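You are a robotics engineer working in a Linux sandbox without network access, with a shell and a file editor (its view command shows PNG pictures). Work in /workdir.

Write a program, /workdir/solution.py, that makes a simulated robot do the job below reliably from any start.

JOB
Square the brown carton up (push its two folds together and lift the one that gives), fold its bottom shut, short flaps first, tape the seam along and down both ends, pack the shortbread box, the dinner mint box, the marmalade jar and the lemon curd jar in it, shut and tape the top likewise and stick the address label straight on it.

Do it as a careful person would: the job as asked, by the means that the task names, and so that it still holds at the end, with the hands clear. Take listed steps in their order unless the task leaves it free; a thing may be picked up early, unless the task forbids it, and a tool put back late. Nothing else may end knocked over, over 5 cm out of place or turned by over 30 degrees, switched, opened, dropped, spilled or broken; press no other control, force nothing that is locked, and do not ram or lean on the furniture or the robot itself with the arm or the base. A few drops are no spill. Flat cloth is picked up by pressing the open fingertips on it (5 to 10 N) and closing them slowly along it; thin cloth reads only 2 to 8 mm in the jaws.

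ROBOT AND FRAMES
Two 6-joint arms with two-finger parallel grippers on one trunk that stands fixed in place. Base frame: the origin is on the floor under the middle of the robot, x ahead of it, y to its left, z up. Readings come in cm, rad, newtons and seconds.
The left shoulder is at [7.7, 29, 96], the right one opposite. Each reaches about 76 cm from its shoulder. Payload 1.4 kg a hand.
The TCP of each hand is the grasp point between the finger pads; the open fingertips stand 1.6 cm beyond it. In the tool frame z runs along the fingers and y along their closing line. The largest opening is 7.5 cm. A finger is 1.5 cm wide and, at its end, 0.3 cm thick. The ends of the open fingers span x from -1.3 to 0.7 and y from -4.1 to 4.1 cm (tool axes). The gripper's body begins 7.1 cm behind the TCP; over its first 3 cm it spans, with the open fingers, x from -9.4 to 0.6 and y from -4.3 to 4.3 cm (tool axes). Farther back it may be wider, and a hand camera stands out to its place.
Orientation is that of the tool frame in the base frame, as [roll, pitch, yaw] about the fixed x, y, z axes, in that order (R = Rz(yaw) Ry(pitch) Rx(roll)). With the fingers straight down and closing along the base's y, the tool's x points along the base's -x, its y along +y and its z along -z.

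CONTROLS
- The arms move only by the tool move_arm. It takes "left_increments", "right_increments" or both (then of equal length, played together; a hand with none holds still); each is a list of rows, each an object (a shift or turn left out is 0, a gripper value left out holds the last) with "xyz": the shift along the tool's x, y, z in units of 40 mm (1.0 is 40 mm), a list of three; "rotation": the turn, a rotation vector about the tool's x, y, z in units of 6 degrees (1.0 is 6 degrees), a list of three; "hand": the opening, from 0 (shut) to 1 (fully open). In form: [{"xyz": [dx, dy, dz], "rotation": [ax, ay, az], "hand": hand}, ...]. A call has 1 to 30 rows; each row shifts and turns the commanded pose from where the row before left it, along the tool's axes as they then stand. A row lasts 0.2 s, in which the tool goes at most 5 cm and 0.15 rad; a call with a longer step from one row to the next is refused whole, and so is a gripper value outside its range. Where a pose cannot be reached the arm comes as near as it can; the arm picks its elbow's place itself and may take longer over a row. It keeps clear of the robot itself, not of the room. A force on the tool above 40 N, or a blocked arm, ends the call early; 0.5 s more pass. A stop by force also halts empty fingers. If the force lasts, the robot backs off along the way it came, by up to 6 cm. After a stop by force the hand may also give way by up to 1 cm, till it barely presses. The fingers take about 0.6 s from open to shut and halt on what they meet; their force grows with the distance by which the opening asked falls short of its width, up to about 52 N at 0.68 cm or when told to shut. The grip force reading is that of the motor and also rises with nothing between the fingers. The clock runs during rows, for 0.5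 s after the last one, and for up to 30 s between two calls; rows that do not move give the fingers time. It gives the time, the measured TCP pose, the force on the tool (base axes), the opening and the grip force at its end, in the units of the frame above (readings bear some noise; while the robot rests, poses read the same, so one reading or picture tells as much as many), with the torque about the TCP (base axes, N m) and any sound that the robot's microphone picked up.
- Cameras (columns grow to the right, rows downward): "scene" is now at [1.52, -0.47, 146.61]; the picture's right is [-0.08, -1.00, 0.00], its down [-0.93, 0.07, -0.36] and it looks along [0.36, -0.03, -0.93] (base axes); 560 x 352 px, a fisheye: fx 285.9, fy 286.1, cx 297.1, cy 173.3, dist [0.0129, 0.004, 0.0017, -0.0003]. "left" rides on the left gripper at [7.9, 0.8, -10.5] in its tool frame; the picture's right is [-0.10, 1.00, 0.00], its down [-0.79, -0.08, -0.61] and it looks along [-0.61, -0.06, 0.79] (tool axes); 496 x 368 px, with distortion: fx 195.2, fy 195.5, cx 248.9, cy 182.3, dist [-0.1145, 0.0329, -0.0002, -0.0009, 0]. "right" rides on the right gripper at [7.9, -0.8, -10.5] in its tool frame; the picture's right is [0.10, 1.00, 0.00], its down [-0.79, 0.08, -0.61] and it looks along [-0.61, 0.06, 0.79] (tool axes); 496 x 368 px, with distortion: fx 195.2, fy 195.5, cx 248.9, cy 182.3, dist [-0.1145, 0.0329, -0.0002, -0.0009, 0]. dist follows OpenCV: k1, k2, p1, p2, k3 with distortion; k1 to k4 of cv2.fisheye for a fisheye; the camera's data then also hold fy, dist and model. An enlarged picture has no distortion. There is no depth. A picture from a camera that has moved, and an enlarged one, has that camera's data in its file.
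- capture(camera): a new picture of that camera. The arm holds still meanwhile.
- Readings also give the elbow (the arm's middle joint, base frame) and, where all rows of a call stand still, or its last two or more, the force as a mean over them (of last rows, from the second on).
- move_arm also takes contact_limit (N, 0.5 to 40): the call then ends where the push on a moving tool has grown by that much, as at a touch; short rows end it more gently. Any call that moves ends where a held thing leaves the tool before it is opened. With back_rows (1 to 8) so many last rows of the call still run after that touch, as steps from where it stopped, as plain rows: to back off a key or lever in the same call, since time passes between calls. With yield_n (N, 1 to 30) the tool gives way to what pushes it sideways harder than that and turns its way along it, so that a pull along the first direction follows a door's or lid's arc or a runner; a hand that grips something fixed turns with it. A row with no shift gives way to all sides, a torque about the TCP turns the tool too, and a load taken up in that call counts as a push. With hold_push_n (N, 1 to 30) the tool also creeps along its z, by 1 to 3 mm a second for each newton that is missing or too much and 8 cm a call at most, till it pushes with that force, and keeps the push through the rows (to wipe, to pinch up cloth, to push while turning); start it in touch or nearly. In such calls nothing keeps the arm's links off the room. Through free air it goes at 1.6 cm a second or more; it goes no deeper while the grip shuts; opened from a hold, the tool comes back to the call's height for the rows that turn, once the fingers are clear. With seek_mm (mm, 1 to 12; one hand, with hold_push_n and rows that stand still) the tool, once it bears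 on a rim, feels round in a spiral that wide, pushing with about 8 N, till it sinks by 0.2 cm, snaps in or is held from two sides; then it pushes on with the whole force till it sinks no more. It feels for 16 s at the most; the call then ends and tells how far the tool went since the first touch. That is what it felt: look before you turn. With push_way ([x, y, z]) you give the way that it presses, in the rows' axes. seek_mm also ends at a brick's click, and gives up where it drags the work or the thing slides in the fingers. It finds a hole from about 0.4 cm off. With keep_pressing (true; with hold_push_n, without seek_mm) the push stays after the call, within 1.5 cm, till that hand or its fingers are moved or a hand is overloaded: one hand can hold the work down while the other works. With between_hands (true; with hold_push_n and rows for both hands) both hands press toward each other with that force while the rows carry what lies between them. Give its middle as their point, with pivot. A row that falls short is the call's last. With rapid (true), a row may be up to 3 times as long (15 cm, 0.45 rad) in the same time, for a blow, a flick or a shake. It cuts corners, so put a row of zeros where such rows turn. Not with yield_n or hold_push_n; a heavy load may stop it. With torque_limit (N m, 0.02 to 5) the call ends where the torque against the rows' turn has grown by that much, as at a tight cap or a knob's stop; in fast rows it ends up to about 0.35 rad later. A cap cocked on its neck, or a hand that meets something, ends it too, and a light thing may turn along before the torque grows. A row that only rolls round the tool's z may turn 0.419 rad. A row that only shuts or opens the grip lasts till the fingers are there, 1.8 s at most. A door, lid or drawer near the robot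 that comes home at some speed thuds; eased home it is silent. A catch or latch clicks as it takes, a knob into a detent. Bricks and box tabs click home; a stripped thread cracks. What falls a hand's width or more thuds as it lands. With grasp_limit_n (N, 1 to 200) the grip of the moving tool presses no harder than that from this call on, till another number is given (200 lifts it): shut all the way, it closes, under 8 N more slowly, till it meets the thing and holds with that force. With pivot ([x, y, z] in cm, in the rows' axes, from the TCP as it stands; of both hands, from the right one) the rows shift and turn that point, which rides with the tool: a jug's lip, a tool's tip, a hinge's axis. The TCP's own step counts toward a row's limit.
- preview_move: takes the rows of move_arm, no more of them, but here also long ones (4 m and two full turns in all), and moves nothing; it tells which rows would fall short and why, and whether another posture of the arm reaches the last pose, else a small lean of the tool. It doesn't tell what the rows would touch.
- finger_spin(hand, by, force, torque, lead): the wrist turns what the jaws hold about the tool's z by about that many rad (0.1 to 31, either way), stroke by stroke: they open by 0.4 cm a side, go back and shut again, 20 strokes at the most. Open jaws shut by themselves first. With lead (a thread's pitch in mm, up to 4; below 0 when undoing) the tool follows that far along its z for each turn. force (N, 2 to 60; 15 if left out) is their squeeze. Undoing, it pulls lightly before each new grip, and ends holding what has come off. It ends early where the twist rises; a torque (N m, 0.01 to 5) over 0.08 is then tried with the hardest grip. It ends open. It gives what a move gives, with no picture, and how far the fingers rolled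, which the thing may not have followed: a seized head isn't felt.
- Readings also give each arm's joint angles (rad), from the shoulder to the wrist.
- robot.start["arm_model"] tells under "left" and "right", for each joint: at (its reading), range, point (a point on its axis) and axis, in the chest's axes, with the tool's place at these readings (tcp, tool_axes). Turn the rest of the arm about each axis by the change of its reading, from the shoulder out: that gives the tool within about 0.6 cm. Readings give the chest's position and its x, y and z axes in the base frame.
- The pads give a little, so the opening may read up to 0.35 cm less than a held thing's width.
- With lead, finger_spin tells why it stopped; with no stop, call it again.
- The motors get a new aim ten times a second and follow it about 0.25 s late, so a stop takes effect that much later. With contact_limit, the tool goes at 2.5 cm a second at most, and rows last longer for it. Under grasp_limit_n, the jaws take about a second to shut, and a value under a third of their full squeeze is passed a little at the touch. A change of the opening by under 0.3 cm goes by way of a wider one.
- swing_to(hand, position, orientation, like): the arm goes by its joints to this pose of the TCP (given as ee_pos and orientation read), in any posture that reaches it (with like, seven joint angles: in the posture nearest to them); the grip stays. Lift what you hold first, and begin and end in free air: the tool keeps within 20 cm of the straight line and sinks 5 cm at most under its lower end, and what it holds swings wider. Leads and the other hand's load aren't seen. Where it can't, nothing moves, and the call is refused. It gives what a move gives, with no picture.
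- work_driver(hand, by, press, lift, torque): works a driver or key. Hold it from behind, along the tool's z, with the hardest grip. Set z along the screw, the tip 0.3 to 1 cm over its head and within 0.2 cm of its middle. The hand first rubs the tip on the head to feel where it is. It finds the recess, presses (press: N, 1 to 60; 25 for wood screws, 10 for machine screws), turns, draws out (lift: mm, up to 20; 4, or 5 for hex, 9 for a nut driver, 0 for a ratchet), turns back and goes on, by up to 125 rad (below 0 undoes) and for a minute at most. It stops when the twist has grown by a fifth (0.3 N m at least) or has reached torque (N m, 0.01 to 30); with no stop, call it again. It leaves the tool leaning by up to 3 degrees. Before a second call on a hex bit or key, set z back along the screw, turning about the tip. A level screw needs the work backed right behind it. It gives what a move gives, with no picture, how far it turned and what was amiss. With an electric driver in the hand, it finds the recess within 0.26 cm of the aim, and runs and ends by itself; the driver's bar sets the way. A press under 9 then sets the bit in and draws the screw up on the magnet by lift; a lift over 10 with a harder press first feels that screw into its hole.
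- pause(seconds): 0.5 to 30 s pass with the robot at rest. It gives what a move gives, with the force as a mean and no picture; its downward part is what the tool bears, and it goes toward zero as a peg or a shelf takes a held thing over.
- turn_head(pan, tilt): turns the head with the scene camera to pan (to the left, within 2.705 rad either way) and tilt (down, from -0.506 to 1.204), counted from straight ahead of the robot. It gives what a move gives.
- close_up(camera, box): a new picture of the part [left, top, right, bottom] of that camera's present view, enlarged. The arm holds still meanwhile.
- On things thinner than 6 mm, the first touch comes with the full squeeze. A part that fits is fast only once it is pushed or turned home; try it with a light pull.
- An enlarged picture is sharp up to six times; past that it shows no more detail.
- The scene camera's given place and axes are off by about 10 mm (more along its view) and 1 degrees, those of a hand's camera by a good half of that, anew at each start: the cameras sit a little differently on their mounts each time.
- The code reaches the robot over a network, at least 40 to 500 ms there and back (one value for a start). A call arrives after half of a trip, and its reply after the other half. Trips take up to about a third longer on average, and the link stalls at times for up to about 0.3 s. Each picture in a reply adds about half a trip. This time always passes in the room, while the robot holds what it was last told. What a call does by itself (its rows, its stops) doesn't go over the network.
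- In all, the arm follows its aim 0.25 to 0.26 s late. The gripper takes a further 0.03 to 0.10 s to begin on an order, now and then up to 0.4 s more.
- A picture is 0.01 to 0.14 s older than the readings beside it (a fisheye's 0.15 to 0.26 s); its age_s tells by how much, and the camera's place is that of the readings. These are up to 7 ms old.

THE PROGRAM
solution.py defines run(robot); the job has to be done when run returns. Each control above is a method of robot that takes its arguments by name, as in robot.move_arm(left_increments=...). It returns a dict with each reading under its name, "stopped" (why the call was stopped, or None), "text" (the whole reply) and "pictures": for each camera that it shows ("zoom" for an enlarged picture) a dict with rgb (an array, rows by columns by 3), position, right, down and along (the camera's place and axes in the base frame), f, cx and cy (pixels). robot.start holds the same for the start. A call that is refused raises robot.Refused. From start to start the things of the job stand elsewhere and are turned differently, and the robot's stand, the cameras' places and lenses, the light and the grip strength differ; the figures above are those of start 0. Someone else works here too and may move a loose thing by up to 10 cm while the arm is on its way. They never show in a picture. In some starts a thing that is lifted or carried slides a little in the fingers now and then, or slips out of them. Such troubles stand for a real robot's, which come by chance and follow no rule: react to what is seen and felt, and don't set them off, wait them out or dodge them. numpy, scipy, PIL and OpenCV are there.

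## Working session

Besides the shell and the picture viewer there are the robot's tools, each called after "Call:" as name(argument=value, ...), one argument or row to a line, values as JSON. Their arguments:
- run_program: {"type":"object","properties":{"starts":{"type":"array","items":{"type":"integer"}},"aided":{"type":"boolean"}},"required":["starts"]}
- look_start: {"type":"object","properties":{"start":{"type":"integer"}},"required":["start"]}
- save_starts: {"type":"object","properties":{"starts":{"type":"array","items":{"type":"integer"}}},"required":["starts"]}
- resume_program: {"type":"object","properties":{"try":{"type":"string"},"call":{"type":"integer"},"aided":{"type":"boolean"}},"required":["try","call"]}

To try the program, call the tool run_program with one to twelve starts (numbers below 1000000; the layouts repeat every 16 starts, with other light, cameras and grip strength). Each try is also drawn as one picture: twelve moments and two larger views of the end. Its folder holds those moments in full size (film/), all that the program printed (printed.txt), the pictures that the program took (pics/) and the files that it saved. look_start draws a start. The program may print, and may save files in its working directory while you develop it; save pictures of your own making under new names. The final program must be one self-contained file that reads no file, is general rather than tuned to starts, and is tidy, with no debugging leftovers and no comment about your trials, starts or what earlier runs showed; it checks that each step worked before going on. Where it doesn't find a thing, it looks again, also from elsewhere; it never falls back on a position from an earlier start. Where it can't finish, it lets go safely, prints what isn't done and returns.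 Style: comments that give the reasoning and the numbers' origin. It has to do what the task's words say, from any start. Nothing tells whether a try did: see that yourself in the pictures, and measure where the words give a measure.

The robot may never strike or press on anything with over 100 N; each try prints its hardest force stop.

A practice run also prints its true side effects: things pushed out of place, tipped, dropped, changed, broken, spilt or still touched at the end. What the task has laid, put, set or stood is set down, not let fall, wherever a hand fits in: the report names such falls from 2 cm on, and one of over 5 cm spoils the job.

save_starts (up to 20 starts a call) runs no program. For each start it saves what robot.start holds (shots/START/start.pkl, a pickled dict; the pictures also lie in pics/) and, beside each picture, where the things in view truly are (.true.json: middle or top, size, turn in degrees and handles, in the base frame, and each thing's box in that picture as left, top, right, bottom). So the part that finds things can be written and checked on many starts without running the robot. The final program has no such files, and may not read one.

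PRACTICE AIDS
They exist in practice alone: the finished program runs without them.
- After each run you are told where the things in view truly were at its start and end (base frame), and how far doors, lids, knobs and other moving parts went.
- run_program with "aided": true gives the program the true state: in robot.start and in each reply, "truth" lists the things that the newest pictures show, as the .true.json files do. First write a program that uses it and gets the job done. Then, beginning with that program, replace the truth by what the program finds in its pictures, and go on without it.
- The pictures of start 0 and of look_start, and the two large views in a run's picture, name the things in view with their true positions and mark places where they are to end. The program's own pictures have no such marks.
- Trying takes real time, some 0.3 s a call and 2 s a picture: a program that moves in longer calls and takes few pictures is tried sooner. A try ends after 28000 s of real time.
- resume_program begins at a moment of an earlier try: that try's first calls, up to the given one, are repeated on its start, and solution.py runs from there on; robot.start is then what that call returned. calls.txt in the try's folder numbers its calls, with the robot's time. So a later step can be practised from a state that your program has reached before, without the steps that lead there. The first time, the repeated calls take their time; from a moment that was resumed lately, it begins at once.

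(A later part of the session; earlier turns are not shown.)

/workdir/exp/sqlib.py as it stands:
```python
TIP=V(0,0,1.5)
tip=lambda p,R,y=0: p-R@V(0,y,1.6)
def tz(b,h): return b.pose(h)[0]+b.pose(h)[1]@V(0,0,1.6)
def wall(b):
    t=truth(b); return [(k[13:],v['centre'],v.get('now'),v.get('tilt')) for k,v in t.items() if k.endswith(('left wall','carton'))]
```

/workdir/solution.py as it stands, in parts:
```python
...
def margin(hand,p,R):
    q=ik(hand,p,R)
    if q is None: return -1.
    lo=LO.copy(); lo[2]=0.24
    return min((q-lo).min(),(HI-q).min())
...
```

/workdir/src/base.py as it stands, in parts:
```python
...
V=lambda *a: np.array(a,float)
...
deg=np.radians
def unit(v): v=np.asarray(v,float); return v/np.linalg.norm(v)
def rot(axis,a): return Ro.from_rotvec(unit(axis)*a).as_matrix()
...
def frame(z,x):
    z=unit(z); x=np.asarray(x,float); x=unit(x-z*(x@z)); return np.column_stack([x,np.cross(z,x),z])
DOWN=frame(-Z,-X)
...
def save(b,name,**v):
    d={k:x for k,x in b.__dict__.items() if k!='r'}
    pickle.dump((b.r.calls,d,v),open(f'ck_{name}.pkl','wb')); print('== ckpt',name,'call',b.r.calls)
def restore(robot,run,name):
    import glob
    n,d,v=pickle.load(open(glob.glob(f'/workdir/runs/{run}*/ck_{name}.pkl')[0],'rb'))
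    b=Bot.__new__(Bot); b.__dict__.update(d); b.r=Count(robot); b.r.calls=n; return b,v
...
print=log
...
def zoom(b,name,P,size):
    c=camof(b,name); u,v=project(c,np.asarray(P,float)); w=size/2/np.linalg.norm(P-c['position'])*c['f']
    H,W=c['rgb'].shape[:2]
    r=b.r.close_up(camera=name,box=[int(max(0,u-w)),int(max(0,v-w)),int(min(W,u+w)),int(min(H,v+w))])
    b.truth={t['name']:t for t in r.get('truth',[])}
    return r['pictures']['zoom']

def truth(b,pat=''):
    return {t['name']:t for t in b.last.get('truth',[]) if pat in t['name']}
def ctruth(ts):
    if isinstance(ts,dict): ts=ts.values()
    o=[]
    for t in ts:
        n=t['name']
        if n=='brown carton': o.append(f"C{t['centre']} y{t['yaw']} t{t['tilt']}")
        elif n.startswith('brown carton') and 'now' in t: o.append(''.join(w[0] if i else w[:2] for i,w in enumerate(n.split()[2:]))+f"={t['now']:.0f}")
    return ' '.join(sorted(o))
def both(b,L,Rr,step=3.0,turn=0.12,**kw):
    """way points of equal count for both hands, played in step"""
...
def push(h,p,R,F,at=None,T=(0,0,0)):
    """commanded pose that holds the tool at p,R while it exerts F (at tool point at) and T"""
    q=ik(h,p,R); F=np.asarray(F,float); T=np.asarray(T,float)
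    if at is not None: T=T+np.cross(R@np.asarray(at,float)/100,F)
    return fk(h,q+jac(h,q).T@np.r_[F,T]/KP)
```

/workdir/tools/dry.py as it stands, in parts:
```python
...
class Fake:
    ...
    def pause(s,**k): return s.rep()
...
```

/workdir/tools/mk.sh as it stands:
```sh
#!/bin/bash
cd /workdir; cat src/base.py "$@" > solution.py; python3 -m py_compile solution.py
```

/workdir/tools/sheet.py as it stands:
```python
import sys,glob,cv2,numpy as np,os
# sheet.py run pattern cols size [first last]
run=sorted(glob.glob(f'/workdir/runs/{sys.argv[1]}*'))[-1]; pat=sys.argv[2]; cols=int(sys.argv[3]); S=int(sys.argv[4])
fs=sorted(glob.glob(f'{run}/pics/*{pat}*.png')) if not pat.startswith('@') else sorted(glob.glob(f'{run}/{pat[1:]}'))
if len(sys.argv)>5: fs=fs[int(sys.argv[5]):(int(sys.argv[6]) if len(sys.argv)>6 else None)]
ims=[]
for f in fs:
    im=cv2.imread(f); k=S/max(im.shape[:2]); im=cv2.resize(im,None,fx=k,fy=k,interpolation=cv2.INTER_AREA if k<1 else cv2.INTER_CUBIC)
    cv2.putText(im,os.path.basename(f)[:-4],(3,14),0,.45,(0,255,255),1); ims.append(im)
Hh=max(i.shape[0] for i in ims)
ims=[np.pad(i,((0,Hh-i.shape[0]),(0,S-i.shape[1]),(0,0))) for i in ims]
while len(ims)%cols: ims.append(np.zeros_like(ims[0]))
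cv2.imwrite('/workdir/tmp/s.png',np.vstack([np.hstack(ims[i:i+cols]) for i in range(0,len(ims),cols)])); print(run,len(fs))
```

View /workdir/tmp/s.png

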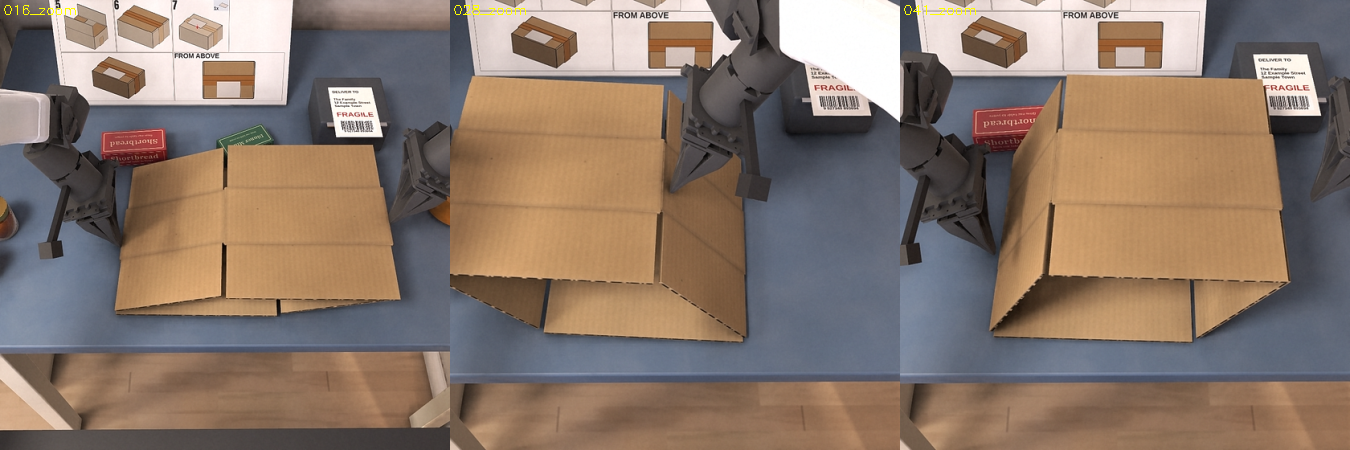

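```bash
cd /workdir; ls runs | tail -3
```

```text
013_start0
014_start0
015_start0
```

```bash
cd /workdir; cat > exp/e12.py <<'EOF'
def run(robot):
    b,v=restore(robot,'015','sq90'); O=v['O']; z0=v['z0']
    def sq(F,th,back=0,zl=.3):
        RL=rot(X,deg(-28-max(0,th-80)*.9))@DOWN; RR=rot(X,deg(28))@DOWN
        r=17-np.clip((th-25)/35,0,1)*1.5
        pl=O+V(0,12.2,zl+z0[0]); pr=O+V(0,-12.2-r*np.cos(deg(th)),.3+r*np.sin(deg(th))+z0[1]); u=unit(pl-pr)
        L=push('left',tip(pl+Y*back,RL),RL,-F*u,TIP); R=push('right',tip(pr-back*u,RR),RR,F*u,TIP)
        ok=both(b,[L],[R],step=3); print(F,th,wall(b))
    for th in (100,110,122): sq(2,th,zl=.8)
    for th in (110,100,90): sq(0,th,zl=.8)
    zoom(b,'scene',O+V(0,-4,8),50); save(b,'over',O=O,z0=z0)
    C=V(48,2.2,74)
    def cl(F,x,zl,zr,th=0,back=0):
        RL=rot(Y,deg(th))@rot(X,deg(-38))@DOWN; RR=rot(Y,deg(th))@rot(X,deg(38))@DOWN
        pl=C+V(x,12.3+back,zl+z0[0]); pr=C+V(x,-12.3-back,zr+z0[1])
        both(b,[push('left',tip(pl,RL),RL,-F*Y,TIP)],[push('right',tip(pr,RR),RR,F*Y,TIP)],step=2)
        print(F,x,zl,zr,th,'L',tz(b,'left')-pl,'R',tz(b,'right')-pr,ctruth(truth(b)),wall(b)[-1][1])
    cl(0,-4,7.5,14,-20,.3); cl(0,-4,8,9.5,-20); cl(4,-4,8,9,-20)
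    zoom(b,'scene',C+V(0,0,8),50)
    for x,z,th in ((-4,11,-20),(-4,14,-20),(-4,17,-20),(-4,20,-20),(-5,20,-10),(-6,20,0)): cl(4,x,z,z+1,th)
    zoom(b,'scene',C+V(0,0,12),50)
    save(b,'hang',C=C,z0=z0)
EOF
tools/mk.sh exp/sqlib.py exp/e12.py
```

```text
(no output)
```

Call:
resume_program(
  try="015_start0",
  call=19,
  aided=true,
)

```text
start 0: the program ran to its end; ended at 36 s after 18 calls; force stops 0; side effects: none; picture: runs/016_start0/film.png
truly, at the start (base frame, cm): shortbread box middle [65.5, 14.0, 75.8], turned 95.0 degrees; brown carton inside top [43.0, 0.0, 82.8], turned -90.0 degrees; dinner mint box middle [66.2, -5.2, 75.5], turned 116.0 degrees; marmalade jar middle [49.9, 34.3, 77.0], turned 111.0 degrees; lemon curd jar middle [41.6, 35.6, 77.0], turned -94.0 degrees; address label middle [68.5, -23.5, 81.5], turned -90.0 degrees; brown carton left bottom flap middle [38.5, 3.5, 74.9], turned to 0.0 degrees (shut 90.0, open 0.0); brown carton front bottom flap middle [38.1, 0.0, 74.2], turned to 0.0 degrees (shut 90.0, open 0.0); brown carton left wall middle [47.5, 3.5, 74.9], turned to 2.0 degrees (shut 90.0, open 0.0); red tape gun middle [51.4, -41.6, 76.9], turned 10.0 degrees; brown carton right bottom flap middle [38.5, -20.5, 74.5], turned to -0.0 degrees (shut 90.0, open 0.0); brown carton left top flap middle [56.5, 3.5, 74.9], turned to 0.0 degrees (shut 90.0, open 0.0); brown carton back bottom flap middle [38.1, -17.0, 75.2], turned to 0.0 degrees (shut 90.0, open 0.0); brown carton back wall middle [47.5, -17.0, 75.2], turned to 178.0 degrees (shut 90.0, open 0.0); microwave timer dial middle [58.0, 46.6, 100.7], turned to 0.0 degrees (shut 0.0, open 300.0); microwave power dial middle [58.0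, 46.6, 110.4], turned to 180.0 degrees (shut 0.0, open 180.0)
truly, at the end (base frame, cm): brown carton middle [47.6, 7.0, 74.2], turned -93.0 degrees; shortbread box middle [65.5, 14.0, 75.8], turned 95.0 degrees; brown carton inside top [43.1, 7.2, 82.8], turned -93.0 degrees; marmalade jar middle [49.9, 34.3, 77.0], turned 111.0 degrees; lemon curd jar middle [41.6, 35.6, 77.0], turned -94.0 degrees; address label middle [68.5, -23.5, 81.5], turned -90.0 degrees; brown carton back bottom flap middle [37.7, -2.7, 88.2], turned to 0.1 degrees (shut 90.0, open 0.0); brown carton back wall middle [47.1, -3.2, 88.2], turned to 126.8 degrees (shut 90.0, open 0.0); brown carton left bottom flap middle [39.0, 14.5, 81.3], turned to 0.1 degrees (shut 90.0, open 0.0); brown carton left wall middle [47.9, 14.0, 81.3], turned to 53.3 degrees (shut 90.0, open 0.0); brown carton right bottom flap middle [37.7, -9.8, 81.1], turned to -0.0 degrees (shut 90.0, open 0.0); brown carton right wall middle [46.7, -10.3, 81.1], turned to 53.2 degrees (shut 90.0, open 0.0); brown carton back top flap middle [56.4, -3.7, 88.2], turned to 0.1 degrees (shut 90.0, open 0.0); brown carton left top flap middle [56.9, 13.6, 81.3], turned to 0.0 degrees (shut 90.0, open 0.0); brown carton right top flap middle [55.7, -10.7, 81.1], turned to -0.0 degrees (shut 90.0, open 0.0); brown carton front bottom flap middle [38.2, 7.4, 74.2], turned to 0.3 degrees (shut 90.0, open 0.0)
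truly, parts that move: brown carton left bottom flap turns from 90 (shut) to 0 (open) degrees: 0 at the start, 0 to 0.1 on the way, 0.1 at the end; brown carton front bottom flap turns from 90 (shut) to 0 (open) degrees: 0 at the start, 0 to 0.3 on the way, 0.3 at the end; brown carton left wall turns from 90 (shut) to 0 (open) degrees: 2 at the start, 2 to 126.4 on the way, 53.3 at the end; brown carton right bottom flap turns from 90 (shut) to 0 (open) degrees: -0 at the start, -0 to -0 on the way, -0 at the end; brown carton left top flap turns from 90 (shut) to 0 (open) degrees: 0 at the start, 0 to 0 on the way, 0 at the end; brown carton back bottom flap turns from 90 (shut) to 0 (open) degrees: 0 at the start, 0 to 0.1 on the way, 0.1 at the end; brown carton back wall turns from 90 (shut) to 0 (open) degrees: 178 at the start, 53.6 to 178 on the way, 126.8 at the end; microwave timer dial turns from 0 (shut) to 300 (open) degrees: 0 at the start, 0 to 0 on the way, 0 at the end
```

```bash
cd /workdir; ls runs | tail -1; cat runs/016*/log.txt | cut -c1-220; python3 tools/sheet.py 016 zoom 3 450
```

```text
016_start0
2 100 [('left wall', [48.3, 16.6, 83.2], 99.1, None)]
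2 110 [('left wall', [48.5, 17.6, 82.8], 113.1, None)]
2 122 [('left wall', [48.8, 18.8, 81.9], 126.4, None)]
0 110 [('left wall', [48.7, 17.6, 82.2], 112.0, None)]
0 100 [('left wall', [48.6, 16.2, 82.7], 101.7, None)]
0 90 [('left wall', [48.6, 14.7, 82.9], 91.5, None)]
== ckpt over call 26
0 -4 7.5 14 -20 L [-0.06  0.06 -0.3 ] R [-0.02 -0.09 -0.08] C[47.9, 2.4, 74.2] y-93.0 t0 babf=0 baw=93 frbf=0 lebf=0 letf=0 lew=87 ribf=-0 ritf=-0 riw=87 [48.5, 14.1, 82.9]
0 -4 8 9.5 -20 L [-0.13  0.13 -0.43] R [ 0.15 -0.23  0.34] C[47.9, 2.6, 74.2] y-93.0 t0 babf=0 baw=95 frbf=0 lebf=0 letf=0 lew=85 ribf=-0 ritf=-0 riw=85 [48.5, 14.0, 82.9]
4 -4 8 9 -20 L [-0.17 -0.16 -0.09] R [0.04 0.14 0.3 ] C[48.0, 2.6, 74.2] y-92.0 t0 babf=0 baw=94 frbf=0 lebf=0 letf=0 lew=86 ribf=-0 ritf=-0 riw=86 [48.5, 14.1, 82.9]
4 -4 11 12 -20 L [-0.08 -0.27 -0.05] R [-0.16  0.19 -0.34] C[48.1, 2.7, 75.0] y-92.0 t4 babf=0 baw=98 frbf=0 lebf=0 letf=0 lew=82 ribf=-0 ritf=-0 riw=82 [48.5, 14.2, 82.9]
4 -4 14 15 -20 L [-0.17 -0.57  0.17] R [-0.29  0.43 -0.07] C[48.0, 3.1, 76.5] y-92.0 t11 babf=0 baw=107 frbf=0 lebf=0 letf=0 lew=73 ribf=-0 ritf=-0 riw=73 [48.4, 14.2, 82.8]
4 -4 17 18 -20 L [-0.36 -0.79 -0.01] R [-0.28  0.72  0.01] C[47.8, 4.6, 76.9] y-91.0 t13 babf=0 baw=113 frbf=0 lebf=0 letf=0 lew=67 ribf=-0 ritf=-0 riw=67 [48.0, 15.0, 82.8]
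4 -4 20 21 -20 L [-0.35 -1.2   0.26] R [-0.24  0.92 -0.  ] C[47.6, 7.1, 74.2] y-93.0 t0 babf=0 batf=0 baw=116 lebf=0 letf=0 lew=64 ribf=-0 ritf=-0 riw=64 [48.0, 15.6, 82.2]
4 -5 20 21 -10 L [-0.28 -1.53  0.77] R [-0.42  1.35  0.58] C[47.6, 7.0, 74.2] y-93.0 t0 babf=0 batf=0 baw=127 lebf=0 letf=0 lew=53 ribf=-0 ritf=-0 riw=53 [47.9, 14.0, 81.3]
4 -6 20 21 0 L [-0.24 -1.5   0.8 ] R [-0.27  1.38  0.61] C[47.6, 7.0, 74.2] y-93.0 t0 babf=0 batf=0 baw=127 lebf=0 letf=0 lew=53 ribf=-0 ritf=-0 riw=53 [47.9, 14.0, 81.3]
== ckpt hang call 37
/workdir/runs/016_start0 3
```

View /workdir/tmp/s.png

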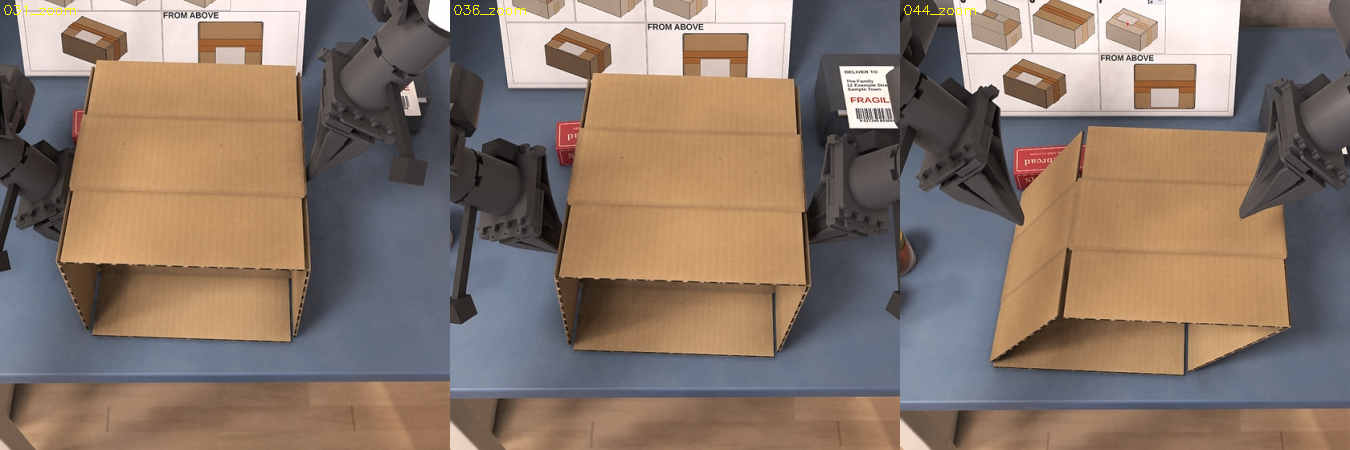

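```bash
cd /workdir; cat > exp/e13.py <<'EOF'
def run(robot):
    b,v=restore(robot,'016','over'); O=v['O']; z0=v['z0']
    C=V(48,2.4,74)
    def cl(F,x,zl,zr,th=0,back=0):
        RL=rot(Y,deg(th))@rot(X,deg(-42))@DOWN; RR=rot(Y,deg(th))@rot(X,deg(42))@DOWN
        pl=C+V(x,12.3+back,zl+z0[0]); pr=C+V(x,-12.3-back,zr+z0[1])
        both(b,[push('left',tip(pl,RL),RL,-F*Y+Z*(F>0)*.6,TIP)],[push('right',tip(pr,RR),RR,F*Y+Z*(F>0)*.6,TIP)],step=2)
        print(F,x,zl,zr,th,'L',tz(b,'left')-pl,'R',tz(b,'right')-pr,ctruth(truth(b)),wall(b)[-1][1],truth(b).get('brown carton left bottom flap',{}).get('centre'))
    cl(0,-3,7.5,14,-20,.3); cl(0,-3,8.3,9.2,-20); cl(12,-3,8.3,9,-20)
    zoom(b,'scene',C+V(0,0,8),50)
    for x,z,th in ((-3,11,-20),(-3,14,-20),(-3,17,-20),(-3,20,-20),(-4,20,-10),(-5,20,0),(-7,20,10)): cl(12,x,z,z+.6,th)
    zoom(b,'scene',C+V(0,0,12),50)
    save(b,'hang',C=C,z0=z0)
    for F in (8,6,4): cl(F,-7,20,20.6,10)
EOF
tools/mk.sh exp/sqlib.py exp/e13.py
```

```text
(no output)
```

Call:
resume_program(
  try="016_start0",
  call=26,
  aided=true,
)

```text
start 0: the program ran to its end; ended at 39 s after 15 calls; force stops 0; side effects: gift carton right is still touched; gift carton left bottom is still touched; picture: runs/017_start0/film.png
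truly, at the start (base frame, cm): shortbread box middle [65.5, 14.0, 75.8], turned 95.0 degrees; brown carton inside top [43.0, 0.0, 82.8], turned -90.0 degrees; dinner mint box middle [66.2, -5.2, 75.5], turned 116.0 degrees; marmalade jar middle [49.9, 34.3, 77.0], turned 111.0 degrees; lemon curd jar middle [41.6, 35.6, 77.0], turned -94.0 degrees; address label middle [68.5, -23.5, 81.5], turned -90.0 degrees; brown carton left bottom flap middle [38.5, 3.5, 74.9], turned to 0.0 degrees (shut 90.0, open 0.0); brown carton front bottom flap middle [38.1, 0.0, 74.2], turned to 0.0 degrees (shut 90.0, open 0.0); brown carton left wall middle [47.5, 3.5, 74.9], turned to 2.0 degrees (shut 90.0, open 0.0); red tape gun middle [51.4, -41.6, 76.9], turned 10.0 degrees; brown carton right bottom flap middle [38.5, -20.5, 74.5], turned to -0.0 degrees (shut 90.0, open 0.0); brown carton left top flap middle [56.5, 3.5, 74.9], turned to 0.0 degrees (shut 90.0, open 0.0); brown carton back bottom flap middle [38.1, -17.0, 75.2], turned to 0.0 degrees (shut 90.0, open 0.0); brown carton back wall middle [47.5, -17.0, 75.2], turned to 178.0 degrees (shut 90.0, open 0.0); microwave timer dial middle [58.0, 46.6, 100.7], turned to 0.0 degrees (shut 0.0, open 300.0); microwave power dial middle [58.0, 46.6, 110.4], turned to 180.0 degrees (shut 0.0, open 180.0)
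truly, at the end (base frame, cm): brown carton middle [32.7, 1.9, 91.1], turned -100.0 degrees; brown carton inside top [41.7, 0.9, 94.8], turned -100.0 degrees; marmalade jar middle [49.9, 34.3, 77.0], turned 111.0 degrees; lemon curd jar middle [41.6, 35.6, 77.0], turned -94.0 degrees; address label middle [68.5, -23.5, 81.5], turned -90.0 degrees; brown carton left bottom flap middle [44.3, 14.8, 97.5], turned to 0.4 degrees (shut 90.0, open 0.0); brown carton right bottom flap middle [40.2, -8.9, 100.7], turned to -0.0 degrees (shut 90.0, open 0.0); brown carton right wall middle [39.3, -10.0, 91.9], turned to 100.8 degrees (shut 90.0, open 0.0); brown carton left wall middle [43.4, 13.8, 88.6], turned to 100.8 degrees (shut 90.0, open 0.0); brown carton right top flap middle [38.4, -11.1, 83.0], turned to -0.0 degrees (shut 90.0, open 0.0); brown carton left top flap middle [42.5, 12.7, 79.7], turned to 0.0 degrees (shut 90.0, open 0.0); brown carton front bottom flap middle [33.7, 3.0, 100.4], turned to 0.0 degrees (shut 90.0, open 0.0); brown carton back bottom flap middle [50.9, 3.0, 98.6], turned to 0.0 degrees (shut 90.0, open 0.0); brown carton back wall middle [50.0, 1.9, 89.3], turned to 79.2 degrees (shut 90.0, open 0.0); brown carton front top flap middle [31.8, 0.8, 81.8], turned to 0.1 degrees (shut 90.0, open 0.0); brown carton back top flap middle [49.1, 0.8, 80.1], turned to 0.0 degrees (shut 90.0, open 0.0)
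truly, parts that move: brown carton left bottom flap turns from 90 (shut) to 0 (open) degrees: 0 at the start, 0 to 0.4 on the way, 0.4 at the end; brown carton front bottom flap turns from 90 (shut) to 0 (open) degrees: 0 at the start, 0 to 0 on the way, 0 at the end; brown carton left wall turns from 90 (shut) to 0 (open) degrees: 2 at the start, 2 to 126.4 on the way, 100.8 at the end; brown carton right bottom flap turns from 90 (shut) to 0 (open) degrees: -0 at the start, -0 to -0 on the way, -0 at the end; brown carton left top flap turns from 90 (shut) to 0 (open) degrees: 0 at the start, 0 to 0 on the way, 0 at the end; brown carton back bottom flap turns from 90 (shut) to 0 (open) degrees: 0 at the start, 0 to 0 on the way, 0 at the end; brown carton back wall turns from 90 (shut) to 0 (open) degrees: 178 at the start, 53.6 to 178 on the way, 79.2 at the end; microwave timer dial turns from 0 (shut) to 300 (open) degrees: 0 at the start, 0 to 0 on the way, 0 at the end
```

```bash
cd /workdir; ls runs | tail -1; cat runs/017*/log.txt | cut -c1-220; python3 tools/sheet.py 017 zoom 3 450
```

```text
017_start0
0 -3 7.5 14 -20 L [ 0.03 -0.11 -0.26] R [-0.07  0.11 -0.13] C[48.0, 2.3, 74.2] y-92.0 t0 babf=0 batf=0 baw=92 frbf=0 lebf=0 letf=0 lew=88 ribf=-0 ritf=-0 riw=88 [48.4, 14.3, 82.9] [39.4, 14.6, 82.9]
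0 -3 8.3 9.2 -20 L [-0.11  0.11 -0.47] R [ 0.13 -0.16  0.33] C[48.0, 2.6, 74.2] y-92.0 t0 babf=0 batf=0 baw=94 frbf=0 lebf=0 letf=0 lew=86 ribf=-0 ritf=-0 riw=86 [48.4, 14.2, 82.9] [39.4, 14.6, 82.9]
12 -3 8.3 9 -20 L [-0.07 -0.62  0.23] R [-0.36  0.81  0.89] C[47.8, 0.1, 74.7] y-93.0 t2 babf=0 batf=0 baw=75 frbf=0 lebf=0 letf=0 lew=105 ribf=-0 ritf=-0 riw=105 [48.7, 14.5, 82.9] [39.7, 14.9, 83.2]
12 -3 11 11.6 -20 L [-0.07 -0.56  0.05] R [-0.76  0.79  0.15] C[46.4, 0.1, 76.5] y-94.0 t9 babf=0 batf=0 baw=73 frbf=0 lebf=0 letf=0 lew=107 ribf=-0 ritf=-0 riw=107 [48.7, 14.4, 85.1] [39.9, 15.0, 86.5]
12 -3 14 14.6 -20 L [ 0.16 -0.58  0.1 ] R [-0.82  0.84  0.24] C[44.6, 0.2, 79.4] y-96.0 t21 babf=0 baw=72 frbf=0 lebf=0 letf=0 lew=108 ribf=-0 ritf=-0 riw=108 [49.0, 14.4, 87.5] [40.7, 15.1, 90.7]
12 -3 17 17.6 -20 L [ 0.1  -0.59  0.04] R [-0.92  0.93  0.24] C[42.0, 0.2, 82.8] y-97.0 t38 babf=0 baw=70 frbf=0 lebf=0 letf=0 lew=110 ribf=-0 ritf=-0 riw=110 [48.8, 14.4, 89.6] [41.7, 15.1, 95.1]
12 -3 20 20.6 -20 L [ 0.1  -0.59  0.06] R [-0.83  0.92  0.05] C[39.0, 0.4, 87.3] y-99.0 t61 babf=0 baw=68 frbf=0 lebf=0 letf=0 lew=112 ribf=-0 ritf=-0 riw=112 [48.2, 14.4, 91.6] [43.9, 14.9, 99.4]
12 -4 20 20.6 -10 L [ 0.27 -0.6   0.2 ] R [-1.07  0.98  0.43] C[37.0, 0.5, 88.7] y-100.0 t70 babf=0 baw=67 frbf=0 lebf=0 letf=0 lew=113 ribf=-0 ritf=-0 riw=113 [47.1, 14.4, 91.5] [44.0, 14.9, 100.0]
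12 -5 20 20.6 0 L [ 0.27 -0.56  0.19] R [-0.95  1.03  0.59] C[35.2, 0.6, 90.1] y-100.0 t79 babf=0 baw=67 frbf=0 lebf=0 letf=0 lew=113 ribf=-0 ritf=-0 riw=113 [45.7, 14.5, 91.3] [44.0, 14.9, 100.1]
12 -7 20 20.6 10 L [ 0.41 -0.58  0.08] R [-0.81  1.01  0.71] C[32.8, 0.5, 91.4] y-101.0 t88 babf=0 baw=66 frbf=0 lebf=0 letf=0 lew=114 ribf=-0 ritf=-0 riw=114 [43.5, 14.5, 91.0] [43.3, 14.9, 99.9]
== ckpt hang call 38
8 -7 20 20.6 10 L [ 0.18 -0.41  0.07] R [-0.66  0.88  0.61] C[32.9, 0.7, 91.3] y-100.0 t88 babf=0 batf=0 baw=67 frbf=0 lebf=0 letf=0 lew=113 ribf=-0 ritf=-0 riw=113 [43.5, 14.5, 90.9] [43.2, 14.9, 99.9]
6 -7 20 20.6 10 L [ 0.07 -0.31 -0.13] R [-0.36  0.75  0.48] C[32.9, 1.1, 91.2] y-99.0 t89 babf=0 batf=0 baw=72 frbf=0 lebf=0 letf=0 lew=108 ribf=-0 ritf=-0 riw=108 [43.4, 14.5, 90.6] [43.3, 14.9, 99.6]
4 -7 20 20.6 10 L [ 0.07 -0.23 -0.18] R [-0.2   0.35  0.41] C[32.8, 2.0, 91.1] y-100.0 t93 babf=0 baw=80 frbf=0 frtf=0 lebf=0 letf=0 lew=100 ribf=-0 ritf=-0 riw=100 [43.4, 13.9, 89.0] [44.1, 14.8, 97.9]
/workdir/runs/017_start0 3
```

View /workdir/tmp/s.png

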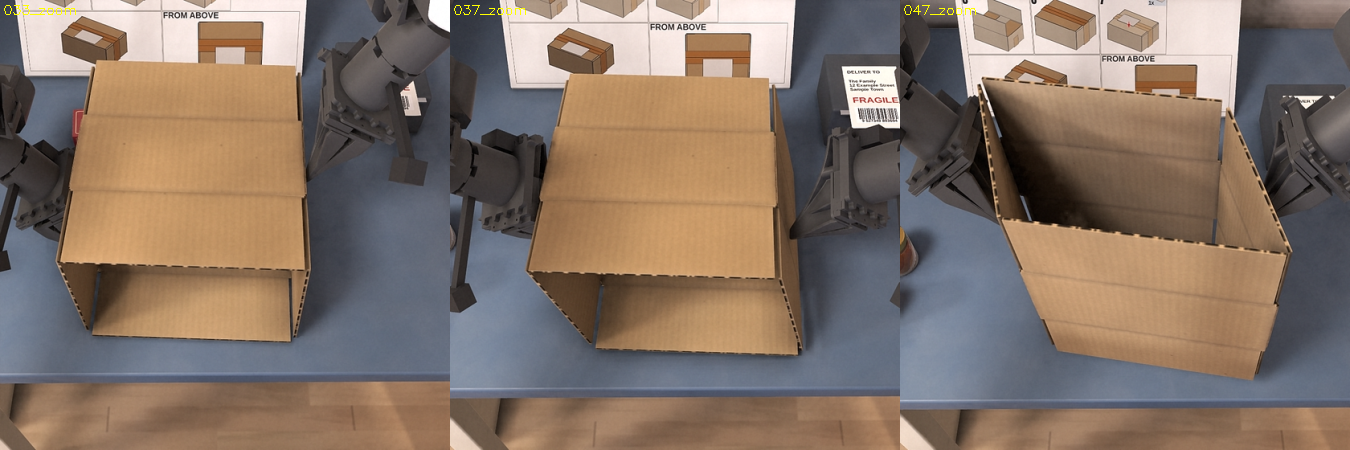

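```bash
cd /workdir; cat >> exp/sqlib.py <<'EOF'
def boxpose(b):
    t=truth(b); w=[V(*t['brown carton '+k+' wall']['centre']) for k in('left','right')]
    return (w[0]+w[1])/2,unit(w[0]-w[1])
EOF
cat > exp/e14.py <<'EOF'
def run(robot):
    b,v=restore(robot,'017','hang'); C=v['C']; z0=v['z0']
    def cl(F,x,zl,zr,th=0,back=0,dx=0):
        RL=rot(Y,deg(th))@rot(X,deg(-42))@DOWN; RR=rot(Y,deg(th))@rot(X,deg(42))@DOWN
        pl=C+V(x+dx,12.3+back,zl+z0[0]); pr=C+V(x-dx,-12.3-back,zr+z0[1])
        both(b,[push('left',tip(pl,RL),RL,-F*Y+Z*(F>0)*.6,TIP)],[push('right',tip(pr,RR),RR,F*Y+Z*(F>0)*.6,TIP)],step=2)
        print(F,x,zl,zr,th,'L',tz(b,'left')-pl,'R',tz(b,'right')-pr,ctruth(truth(b)),wall(b)[-1][1])
    cl(12,-5,17.5,17.5,10); cl(12,-5,16,16,10); cl(0,-5,16,16,10,1); cl(0,-5,16,16,0,5)
    b.last=b.r.pause(seconds=3); zoom(b,'scene',C+V(-5,0,16),50); print(ctruth(truth(b)))
    save(b,'stand',z0=z0)
    B,ey=boxpose(b); B[2]=92.6; print(B,ey)
    t=truth(b); n=V(*t['brown carton left bottom flap']['axis']); n=unit(np.cross(n,Z)); n*=np.sign(n@Y); print('n',n)
    def fold(a,r=6,off=.5):
        w=[]
        for s in(1,-1):
            R=frame(-s*n*np.sin(deg(tl:=np.interp(a,[0,60,100],[42,30,8])))-Z*np.cos(deg(tl)),np.cross(Z,n))
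            p=B+s*ey*11.8+r*(-s*n*np.sin(deg(a))+Z*np.cos(deg(a)))+off*(s*n*np.cos(deg(a))+Z*np.sin(deg(a)))
            w.append([(tip(p,R),R)])
        both(b,*w,step=2); print(a,ctruth(truth(b)))
    fold(0,off=3)
    for a in (0,20,40,60,80,90): fold(a)
    zoom(b,'scene',B,45)
    for a in (110,130): fold(a,r=5)
    zoom(b,'scene',B,45)
    for a in (100,70,40): fold(a,r=5)
    b.last=b.r.pause(seconds=3); zoom(b,'scene',B,45); print(ctruth(truth(b)))
    save(b,'short',z0=z0)
EOF
tools/mk.sh exp/sqlib.py exp/e14.py
```

```text
(no output)
```

Call:
resume_program(
  try="017_start0",
  call=38,
  aided=true,
)

```text
start 0: the program crashed; ended at 44 s after 6 calls; force stops 0; side effects: none; picture: runs/018_start0/film.png
truly, at the start (base frame, cm): shortbread box middle [65.5, 14.0, 75.8], turned 95.0 degrees; brown carton inside top [43.0, 0.0, 82.8], turned -90.0 degrees; dinner mint box middle [66.2, -5.2, 75.5], turned 116.0 degrees; marmalade jar middle [49.9, 34.3, 77.0], turned 111.0 degrees; lemon curd jar middle [41.6, 35.6, 77.0], turned -94.0 degrees; address label middle [68.5, -23.5, 81.5], turned -90.0 degrees; brown carton left bottom flap middle [38.5, 3.5, 74.9], turned to 0.0 degrees (shut 90.0, open 0.0); brown carton front bottom flap middle [38.1, 0.0, 74.2], turned to 0.0 degrees (shut 90.0, open 0.0); brown carton left wall middle [47.5, 3.5, 74.9], turned to 2.0 degrees (shut 90.0, open 0.0); red tape gun middle [51.4, -41.6, 76.9], turned 10.0 degrees; brown carton right bottom flap middle [38.5, -20.5, 74.5], turned to -0.0 degrees (shut 90.0, open 0.0); brown carton left top flap middle [56.5, 3.5, 74.9], turned to 0.0 degrees (shut 90.0, open 0.0); brown carton back bottom flap middle [38.1, -17.0, 75.2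], turned to 0.0 degrees (shut 90.0, open 0.0); brown carton back wall middle [47.5, -17.0, 75.2], turned to 178.0 degrees (shut 90.0, open 0.0); microwave timer dial middle [58.0, 46.6, 100.7], turned to 0.0 degrees (shut 0.0, open 300.0); microwave power dial middle [58.0, 46.6, 110.4], turned to 180.0 degrees (shut 0.0, open 180.0)
truly, at the end (base frame, cm): brown carton middle [35.5, 4.1, 87.6], turned -96.0 degrees; brown carton inside top [44.1, 3.2, 92.1], turned -96.0 degrees; marmalade jar middle [49.9, 34.3, 77.0], turned 111.0 degrees; lemon curd jar middle [41.6, 35.6, 77.0], turned -94.0 degrees; address label middle [68.5, -23.5, 81.5], turned -90.0 degrees; brown carton right wall middle [42.7, -9.8, 87.6], turned to 84.0 degrees (shut 90.0, open 0.0); brown carton left wall middle [45.3, 14.4, 87.6], turned to 84.0 degrees (shut 90.0, open 0.0); brown carton right bottom flap middle [42.6, -9.8, 96.6], turned to -0.0 degrees (shut 90.0, open 0.0); brown carton left bottom flap middle [45.3, 14.4, 96.6], turned to 0.8 degrees (shut 90.0, open 0.0); brown carton left top flap middle [45.3, 14.4, 78.7], turned to 0.0 degrees (shut 90.0, open 0.0); brown carton right top flap middle [42.6, -9.8, 78.7], turned to -0.0 degrees (shut 90.0, open 0.0); brown carton front bottom flap middle [35.5, 4.1, 97.0], turned to 0.0 degrees (shut 90.0, open 0.0); brown carton back wall middle [52.4, 0.5, 87.6], turned to 96.0 degrees (shut 90.0, open 0.0); brown carton back bottom flap middle [52.4, 0.5, 97.0], turned to 0.0 degrees (shut 90.0, open 0.0); brown carton front top flap middle [35.6, 4.1, 78.3], turned to 1.4 degrees (shut 90.0, open 0.0); brown carton back top flap middle [52.4, 0.5, 78.3], turned to 0.0 degrees (shut 90.0, open 0.0)
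truly, parts that move: brown carton left bottom flap turns from 90 (shut) to 0 (open) degrees: 0 at the start, 0 to 1.1 on the way, 0.8 at the end; brown carton front bottom flap turns from 90 (shut) to 0 (open) degrees: 0 at the start, 0 to 0 on the way, 0 at the end; brown carton left wall turns from 90 (shut) to 0 (open) degrees: 2 at the start, 2 to 117.8 on the way, 84 at the end; brown carton right bottom flap turns from 90 (shut) to 0 (open) degrees: -0 at the start, -0 to -0 on the way, -0 at the end; brown carton left top flap turns from 90 (shut) to 0 (open) degrees: 0 at the start, 0 to 0 on the way, 0 at the end; brown carton back bottom flap turns from 90 (shut) to 0 (open) degrees: 0 at the start, 0 to 0 on the way, 0 at the end; brown carton back wall turns from 90 (shut) to 0 (open) degrees: 178 at the start, 62.2 to 178 on the way, 96 at the end; microwave timer dial turns from 0 (shut) to 300 (open) degrees: 0 at the start, 0 to 0 on the way, 0 at the end
Traceback (most recent call last):
  File "solution.py", line 213, in run
    fold(0,off=3)
    ~~~~^^^^^^^^^
  File "solution.py", line 212, in fold
    both(b,*w,step=2); print(a,ctruth(truth(b)))
    ~~~~^^^^^^^^^^^^^
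  File "solution.py", line 163, in both
    return b.play(P,**kw)
           ~~~~~~^^^^^^^^
  File "solution.py", line 78, in play
    k=int(np.argmin(m)); raise RuntimeError(f'unreachable {h} row {k}/{len(v)} {v[k][0]} {ik(h,*v[k][:2])}')
                         ^^^^^^^^^^^^^^^^^^^^^^^^^^^^^^^^^^^^^^^^^^^^^^^^^^^^^^^^^^^^^^^^^^^^^^^^^^^^^^^^^^^
RuntimeError: unreachable left row 4/5 [46.11 18.01 99.79] [ 0.04  1.04  0.35  1.9   0.85 -0.22]
```

```bash
cd /workdir; ls runs | tail -1; cat runs/018*/log.txt | cut -c1-220; python3 tools/sheet.py 018 zoom 4 450
```

```text
018_start0
12 -5 17.5 17.5 10 L [ 0.31 -0.65 -0.08] R [-0.9   0.99  0.75] C[34.8, 0.4, 88.5] y-101.0 t88 babf=0 batf=0 baw=65 frbf=0 lebf=0 letf=0 lew=115 ribf=-0 ritf=-0 riw=115 [45.4, 14.4, 88.3]
12 -5 16 16 10 L [ 0.5  -0.7   0.87] R [-0.62  0.99  1.04] C[35.2, 0.0, 87.6] y-100.0 t89 babf=0 batf=0 baw=62 frbf=0 lebf=1 letf=0 lew=118 ribf=-0 ritf=-0 riw=118 [45.6, 14.5, 87.8]
0 -5 16 16 10 L [-0.03 -0.15  0.09] R [ 0.03 -0.04  0.16] C[35.5, 4.1, 87.6] y-96.0 t90 babf=0 baw=96 frbf=0 frtf=1 lebf=1 letf=0 lew=84 ribf=-0 ritf=-0 riw=84 [45.3, 14.4, 87.6]
0 -5 16 16 0 L [-0.   -0.16  0.02] R [-0.02  0.07 -0.12] C[35.5, 4.1, 87.6] y-96.0 t90 babf=0 baw=96 frbf=0 frtf=1 lebf=1 letf=0 lew=84 ribf=-0 ritf=-0 riw=84 [45.3, 14.4, 87.6]
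C[35.5, 4.1, 87.6] y-96.0 t90 babf=0 baw=96 frbf=0 frtf=1 lebf=1 letf=0 lew=84 ribf=-0 ritf=-0 riw=84
== ckpt stand call 44
[44.   2.3 92.6] [0.11 0.99 0.  ]
n [ 0.21  0.98 -0.  ]
/workdir/runs/018_start0 2
```

View /workdir/tmp/s.png

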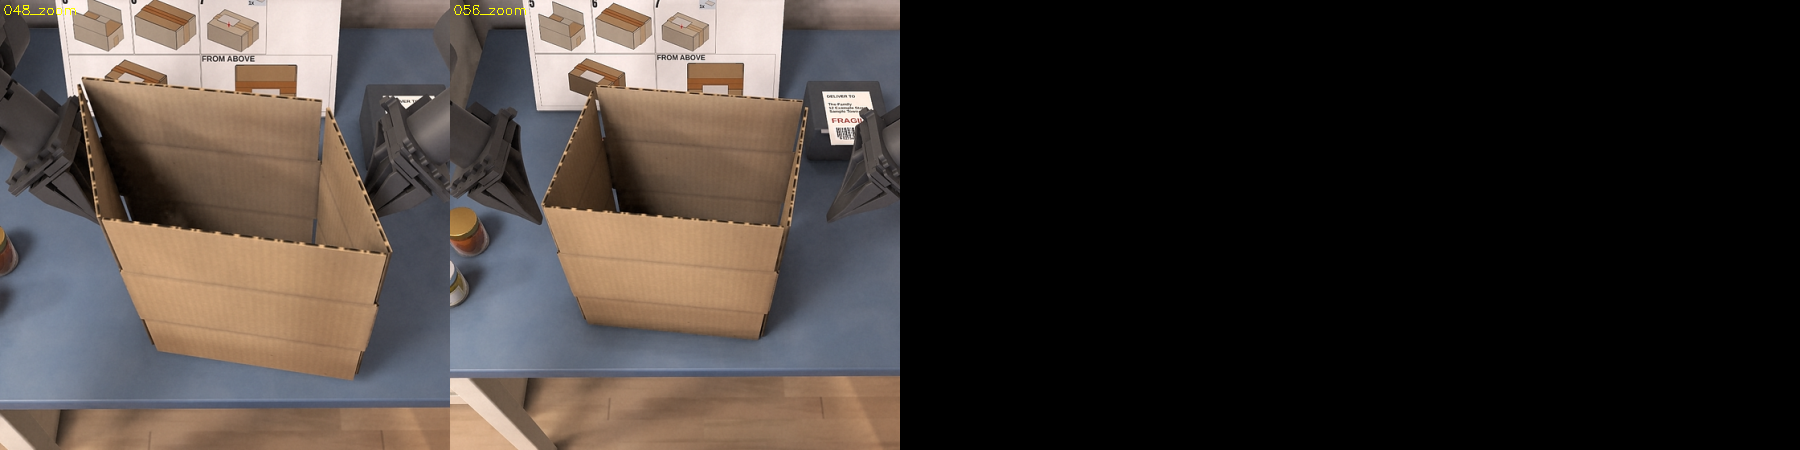

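```bash
cd /workdir; cat > exp/e15.py <<'EOF'
def run(robot):
    b,v=restore(robot,'018','stand'); z0=v['z0']
    B,ey=boxpose(b); B[2]=92.6; print(B,ey)
    n=unit(V(.21,.98,0)); Rb=np.column_stack([np.cross(n,Z),n,Z]); ex=np.cross(ey,Z)
    def fold(a,r=5.5,off=.5):
        w=[]
        for s in(1,-1):
            R=Rb@rot(Y,deg(np.interp(a,[0,40,90],[-35,-30,-10])))@rot(X,-s*deg(np.interp(a,[0,60,100],[42,35,12])))@DOWN
            p=B+s*ey*11.8+r*(-s*n*np.sin(deg(a))+Z*np.cos(deg(a)))+off*(s*n*np.cos(deg(a))+Z*np.sin(deg(a)))
            w.append([(tip(p,R),R)])
        both(b,*w,step=2); print(a,ctruth(truth(b)))
    fold(0,off=3)
    for a in (0,20,40,60,80,90): fold(a)
    zoom(b,'scene',B,45)
    for a in (70,50,30): fold(a)
    for a in (70,100,120,135): fold(a,r=5)
    zoom(b,'scene',B,45)
    for a in (100,70,40): fold(a,r=5)
    b.last=b.r.pause(seconds=3); zoom(b,'scene',B,45); print(ctruth(truth(b)))
    save(b,'short',z0=z0)
    # long flaps: near one by the right hand, far one by the left hand
    B,ey=boxpose(b); B[2]=93.0; ex=np.cross(ey,Z); Rb=np.column_stack([ex,ey,Z])
    RR=Rb@rot(Y,deg(-55))@rot(X,deg(35))@DOWN; RL=Rb@rot(Y,deg(-40))@rot(X,deg(-55))@DOWN
    def lp(s,a,y,r=6,off=.5): return B+s*ex*8.3+y*ey+r*(-s*ex*np.sin(deg(a))+Z*np.cos(deg(a)))+off*(s*ex*np.cos(deg(a))+Z*np.sin(deg(a)))
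    both(b,[(tip(B+ey*15+Z*7,RL),RL),(tip(lp(1,0,15,off=2.5),RL),RL)],[(tip(B-ey*15+Z*7,RR),RR),(tip(lp(-1,0,-15,off=2.5),RR),RR)])
    zoom(b,'scene',B,45)
    save(b,'long0',z0=z0)
EOF
tools/mk.sh exp/sqlib.py exp/e15.py; python3 - <<'EOF'
import sys; sys.path.insert(0,'/workdir')
from solution import *
import builtins
B=V(44,2.3,92.6);ey=V(.11,.99,0);n=unit(V(.21,.98,0)); Rb=np.column_stack([np.cross(n,Z),n,Z])
for a,off in ((0,3),(20,.5),(40,.5),(60,.5),(80,.5),(90,.5),(135,.5)):
    o=[]
    for s,h in((1,'left'),(-1,'right')):
        R=Rb@rot(Y,deg(np.interp(a,[0,40,90],[-35,-30,-10])))@rot(X,-s*deg(np.interp(a,[0,60,100],[42,35,12])))@DOWN
        p=B+s*ey*11.8+5.5*(-s*n*np.sin(deg(a))+Z*np.cos(deg(a)))+off*(s*n*np.cos(deg(a))+Z*np.sin(deg(a)))
        o.append(margin(h,tip(p,R),R))
    builtins.print(a,np.array(o))
EOF
```

```text
0 [0.7  0.95]
20 [0.81 1.07]
40 [0.84 1.14]
60 [0.7  1.05]
80 [0.52 0.73]
90 [0.42 0.57]
135 [0.53 0.62]
```

Call:
resume_program(
  try="018_start0",
  call=44,
  aided=true,
)

```text
start 0: the program ran to its end; ended at 69 s after 23 calls; force stops 0; side effects: none; picture: runs/019_start0/film.png
truly, at the start (base frame, cm): shortbread box middle [65.5, 14.0, 75.8], turned 95.0 degrees; brown carton inside top [43.0, 0.0, 82.8], turned -90.0 degrees; dinner mint box middle [66.2, -5.2, 75.5], turned 116.0 degrees; marmalade jar middle [49.9, 34.3, 77.0], turned 111.0 degrees; lemon curd jar middle [41.6, 35.6, 77.0], turned -94.0 degrees; address label middle [68.5, -23.5, 81.5], turned -90.0 degrees; brown carton left bottom flap middle [38.5, 3.5, 74.9], turned to 0.0 degrees (shut 90.0, open 0.0); brown carton front bottom flap middle [38.1, 0.0, 74.2], turned to 0.0 degrees (shut 90.0, open 0.0);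 brown carton left wall middle [47.5, 3.5, 74.9], turned to 2.0 degrees (shut 90.0, open 0.0); red tape gun middle [51.4, -41.6, 76.9], turned 10.0 degrees; brown carton right bottom flap middle [38.5, -20.5, 74.5], turned to -0.0 degrees (shut 90.0, open 0.0); brown carton left top flap middle [56.5, 3.5, 74.9], turned to 0.0 degrees (shut 90.0, open 0.0); brown carton back bottom flap middle [38.1, -17.0, 75.2], turned to 0.0 degrees (shut 90.0, open 0.0); brown carton back wall middle [47.5, -17.0, 75.2], turned to 178.0 degrees (shut 90.0, open 0.0); microwave timer dial middle [58.0, 46.6, 100.7], turned to 0.0 degrees (shut 0.0, open 300.0); microwave power dial middle [58.0, 46.6, 110.4], turned to 180.0 degrees (shut 0.0, open 180.0)
truly, at the end (base frame, cm): brown carton middle [28.9, 0.0, 87.6], turned -22.0 degrees; shortbread box middle [65.5, 14.0, 75.8], turned 95.0 degrees; brown carton inside top [32.2, 8.1, 92.1], turned -22.0 degrees; dinner mint box middle [66.2, -5.2, 75.5], turned 116.0 degrees; marmalade jar middle [49.9, 34.3, 77.0], turned 111.0 degrees; lemon curd jar middle [41.6, 35.6, 77.0], turned -94.0 degrees; address label middle [68.5, -23.5, 81.5], turned -90.0 degrees; brown carton back bottom flap middle [43.4, 9.4, 97.0], turned to 1.0 degrees (shut 90.0, open 0.0); brown carton right bottom flap middle [47.3, 0.1, 96.6], turned to 0.7 degrees (shut 90.0, open 0.0); brown carton left bottom flap middle [25.0, 9.4, 96.6], turned to 1.2 degrees (shut 90.0, open 0.0); brown carton back wall middle [43.4, 9.5, 87.6], turned to 125.3 degrees (shut 90.0, open 0.0); brown carton left wall middle [25.0, 9.5, 87.6], turned to 54.7 degrees (shut 90.0, open 0.0); brown carton right wall middle [47.4, 0.0, 87.6], turned to 54.7 degrees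 (shut 90.0, open 0.0); brown carton front bottom flap middle [28.9, 0.0, 97.0], turned to -1.1 degrees (shut 90.0, open 0.0); brown carton back top flap middle [43.4, 9.5, 78.3], turned to -0.3 degrees (shut 90.0, open 0.0); brown carton left top flap middle [25.0, 9.5, 78.7], turned to 0.0 degrees (shut 90.0, open 0.0)
truly, parts that move: brown carton left bottom flap turns from 90 (shut) to 0 (open) degrees: 0 at the start, 0 to 4.3 on the way, 1.2 at the end; brown carton front bottom flap turns from 90 (shut) to 0 (open) degrees: 0 at the start, -1.1 to 0 on the way, -1.1 at the end; brown carton left wall turns from 90 (shut) to 0 (open) degrees: 2 at the start, 2 to 117.8 on the way, 54.7 at the end; brown carton right bottom flap turns from 90 (shut) to 0 (open) degrees: -0 at the start, -0 to 6.3 on the way, 0.7 at the end; brown carton left top flap turns from 90 (shut) to 0 (open) degrees: 0 at the start, 0 to 0 on the way, 0 at the end; brown carton back bottom flap turns from 90 (shut) to 0 (open) degrees: 0 at the start, -1.8 to 1.1 on the way, 1 at the end; brown carton back wall turns from 90 (shut) to 0 (open) degrees: 178 at the start, 62.2 to 178 on the way, 125.3 at the end; microwave timer dial turns from 0 (shut) to 300 (open) degrees: 0 at the start, 0 to 0 on the way, 0 at the end
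```

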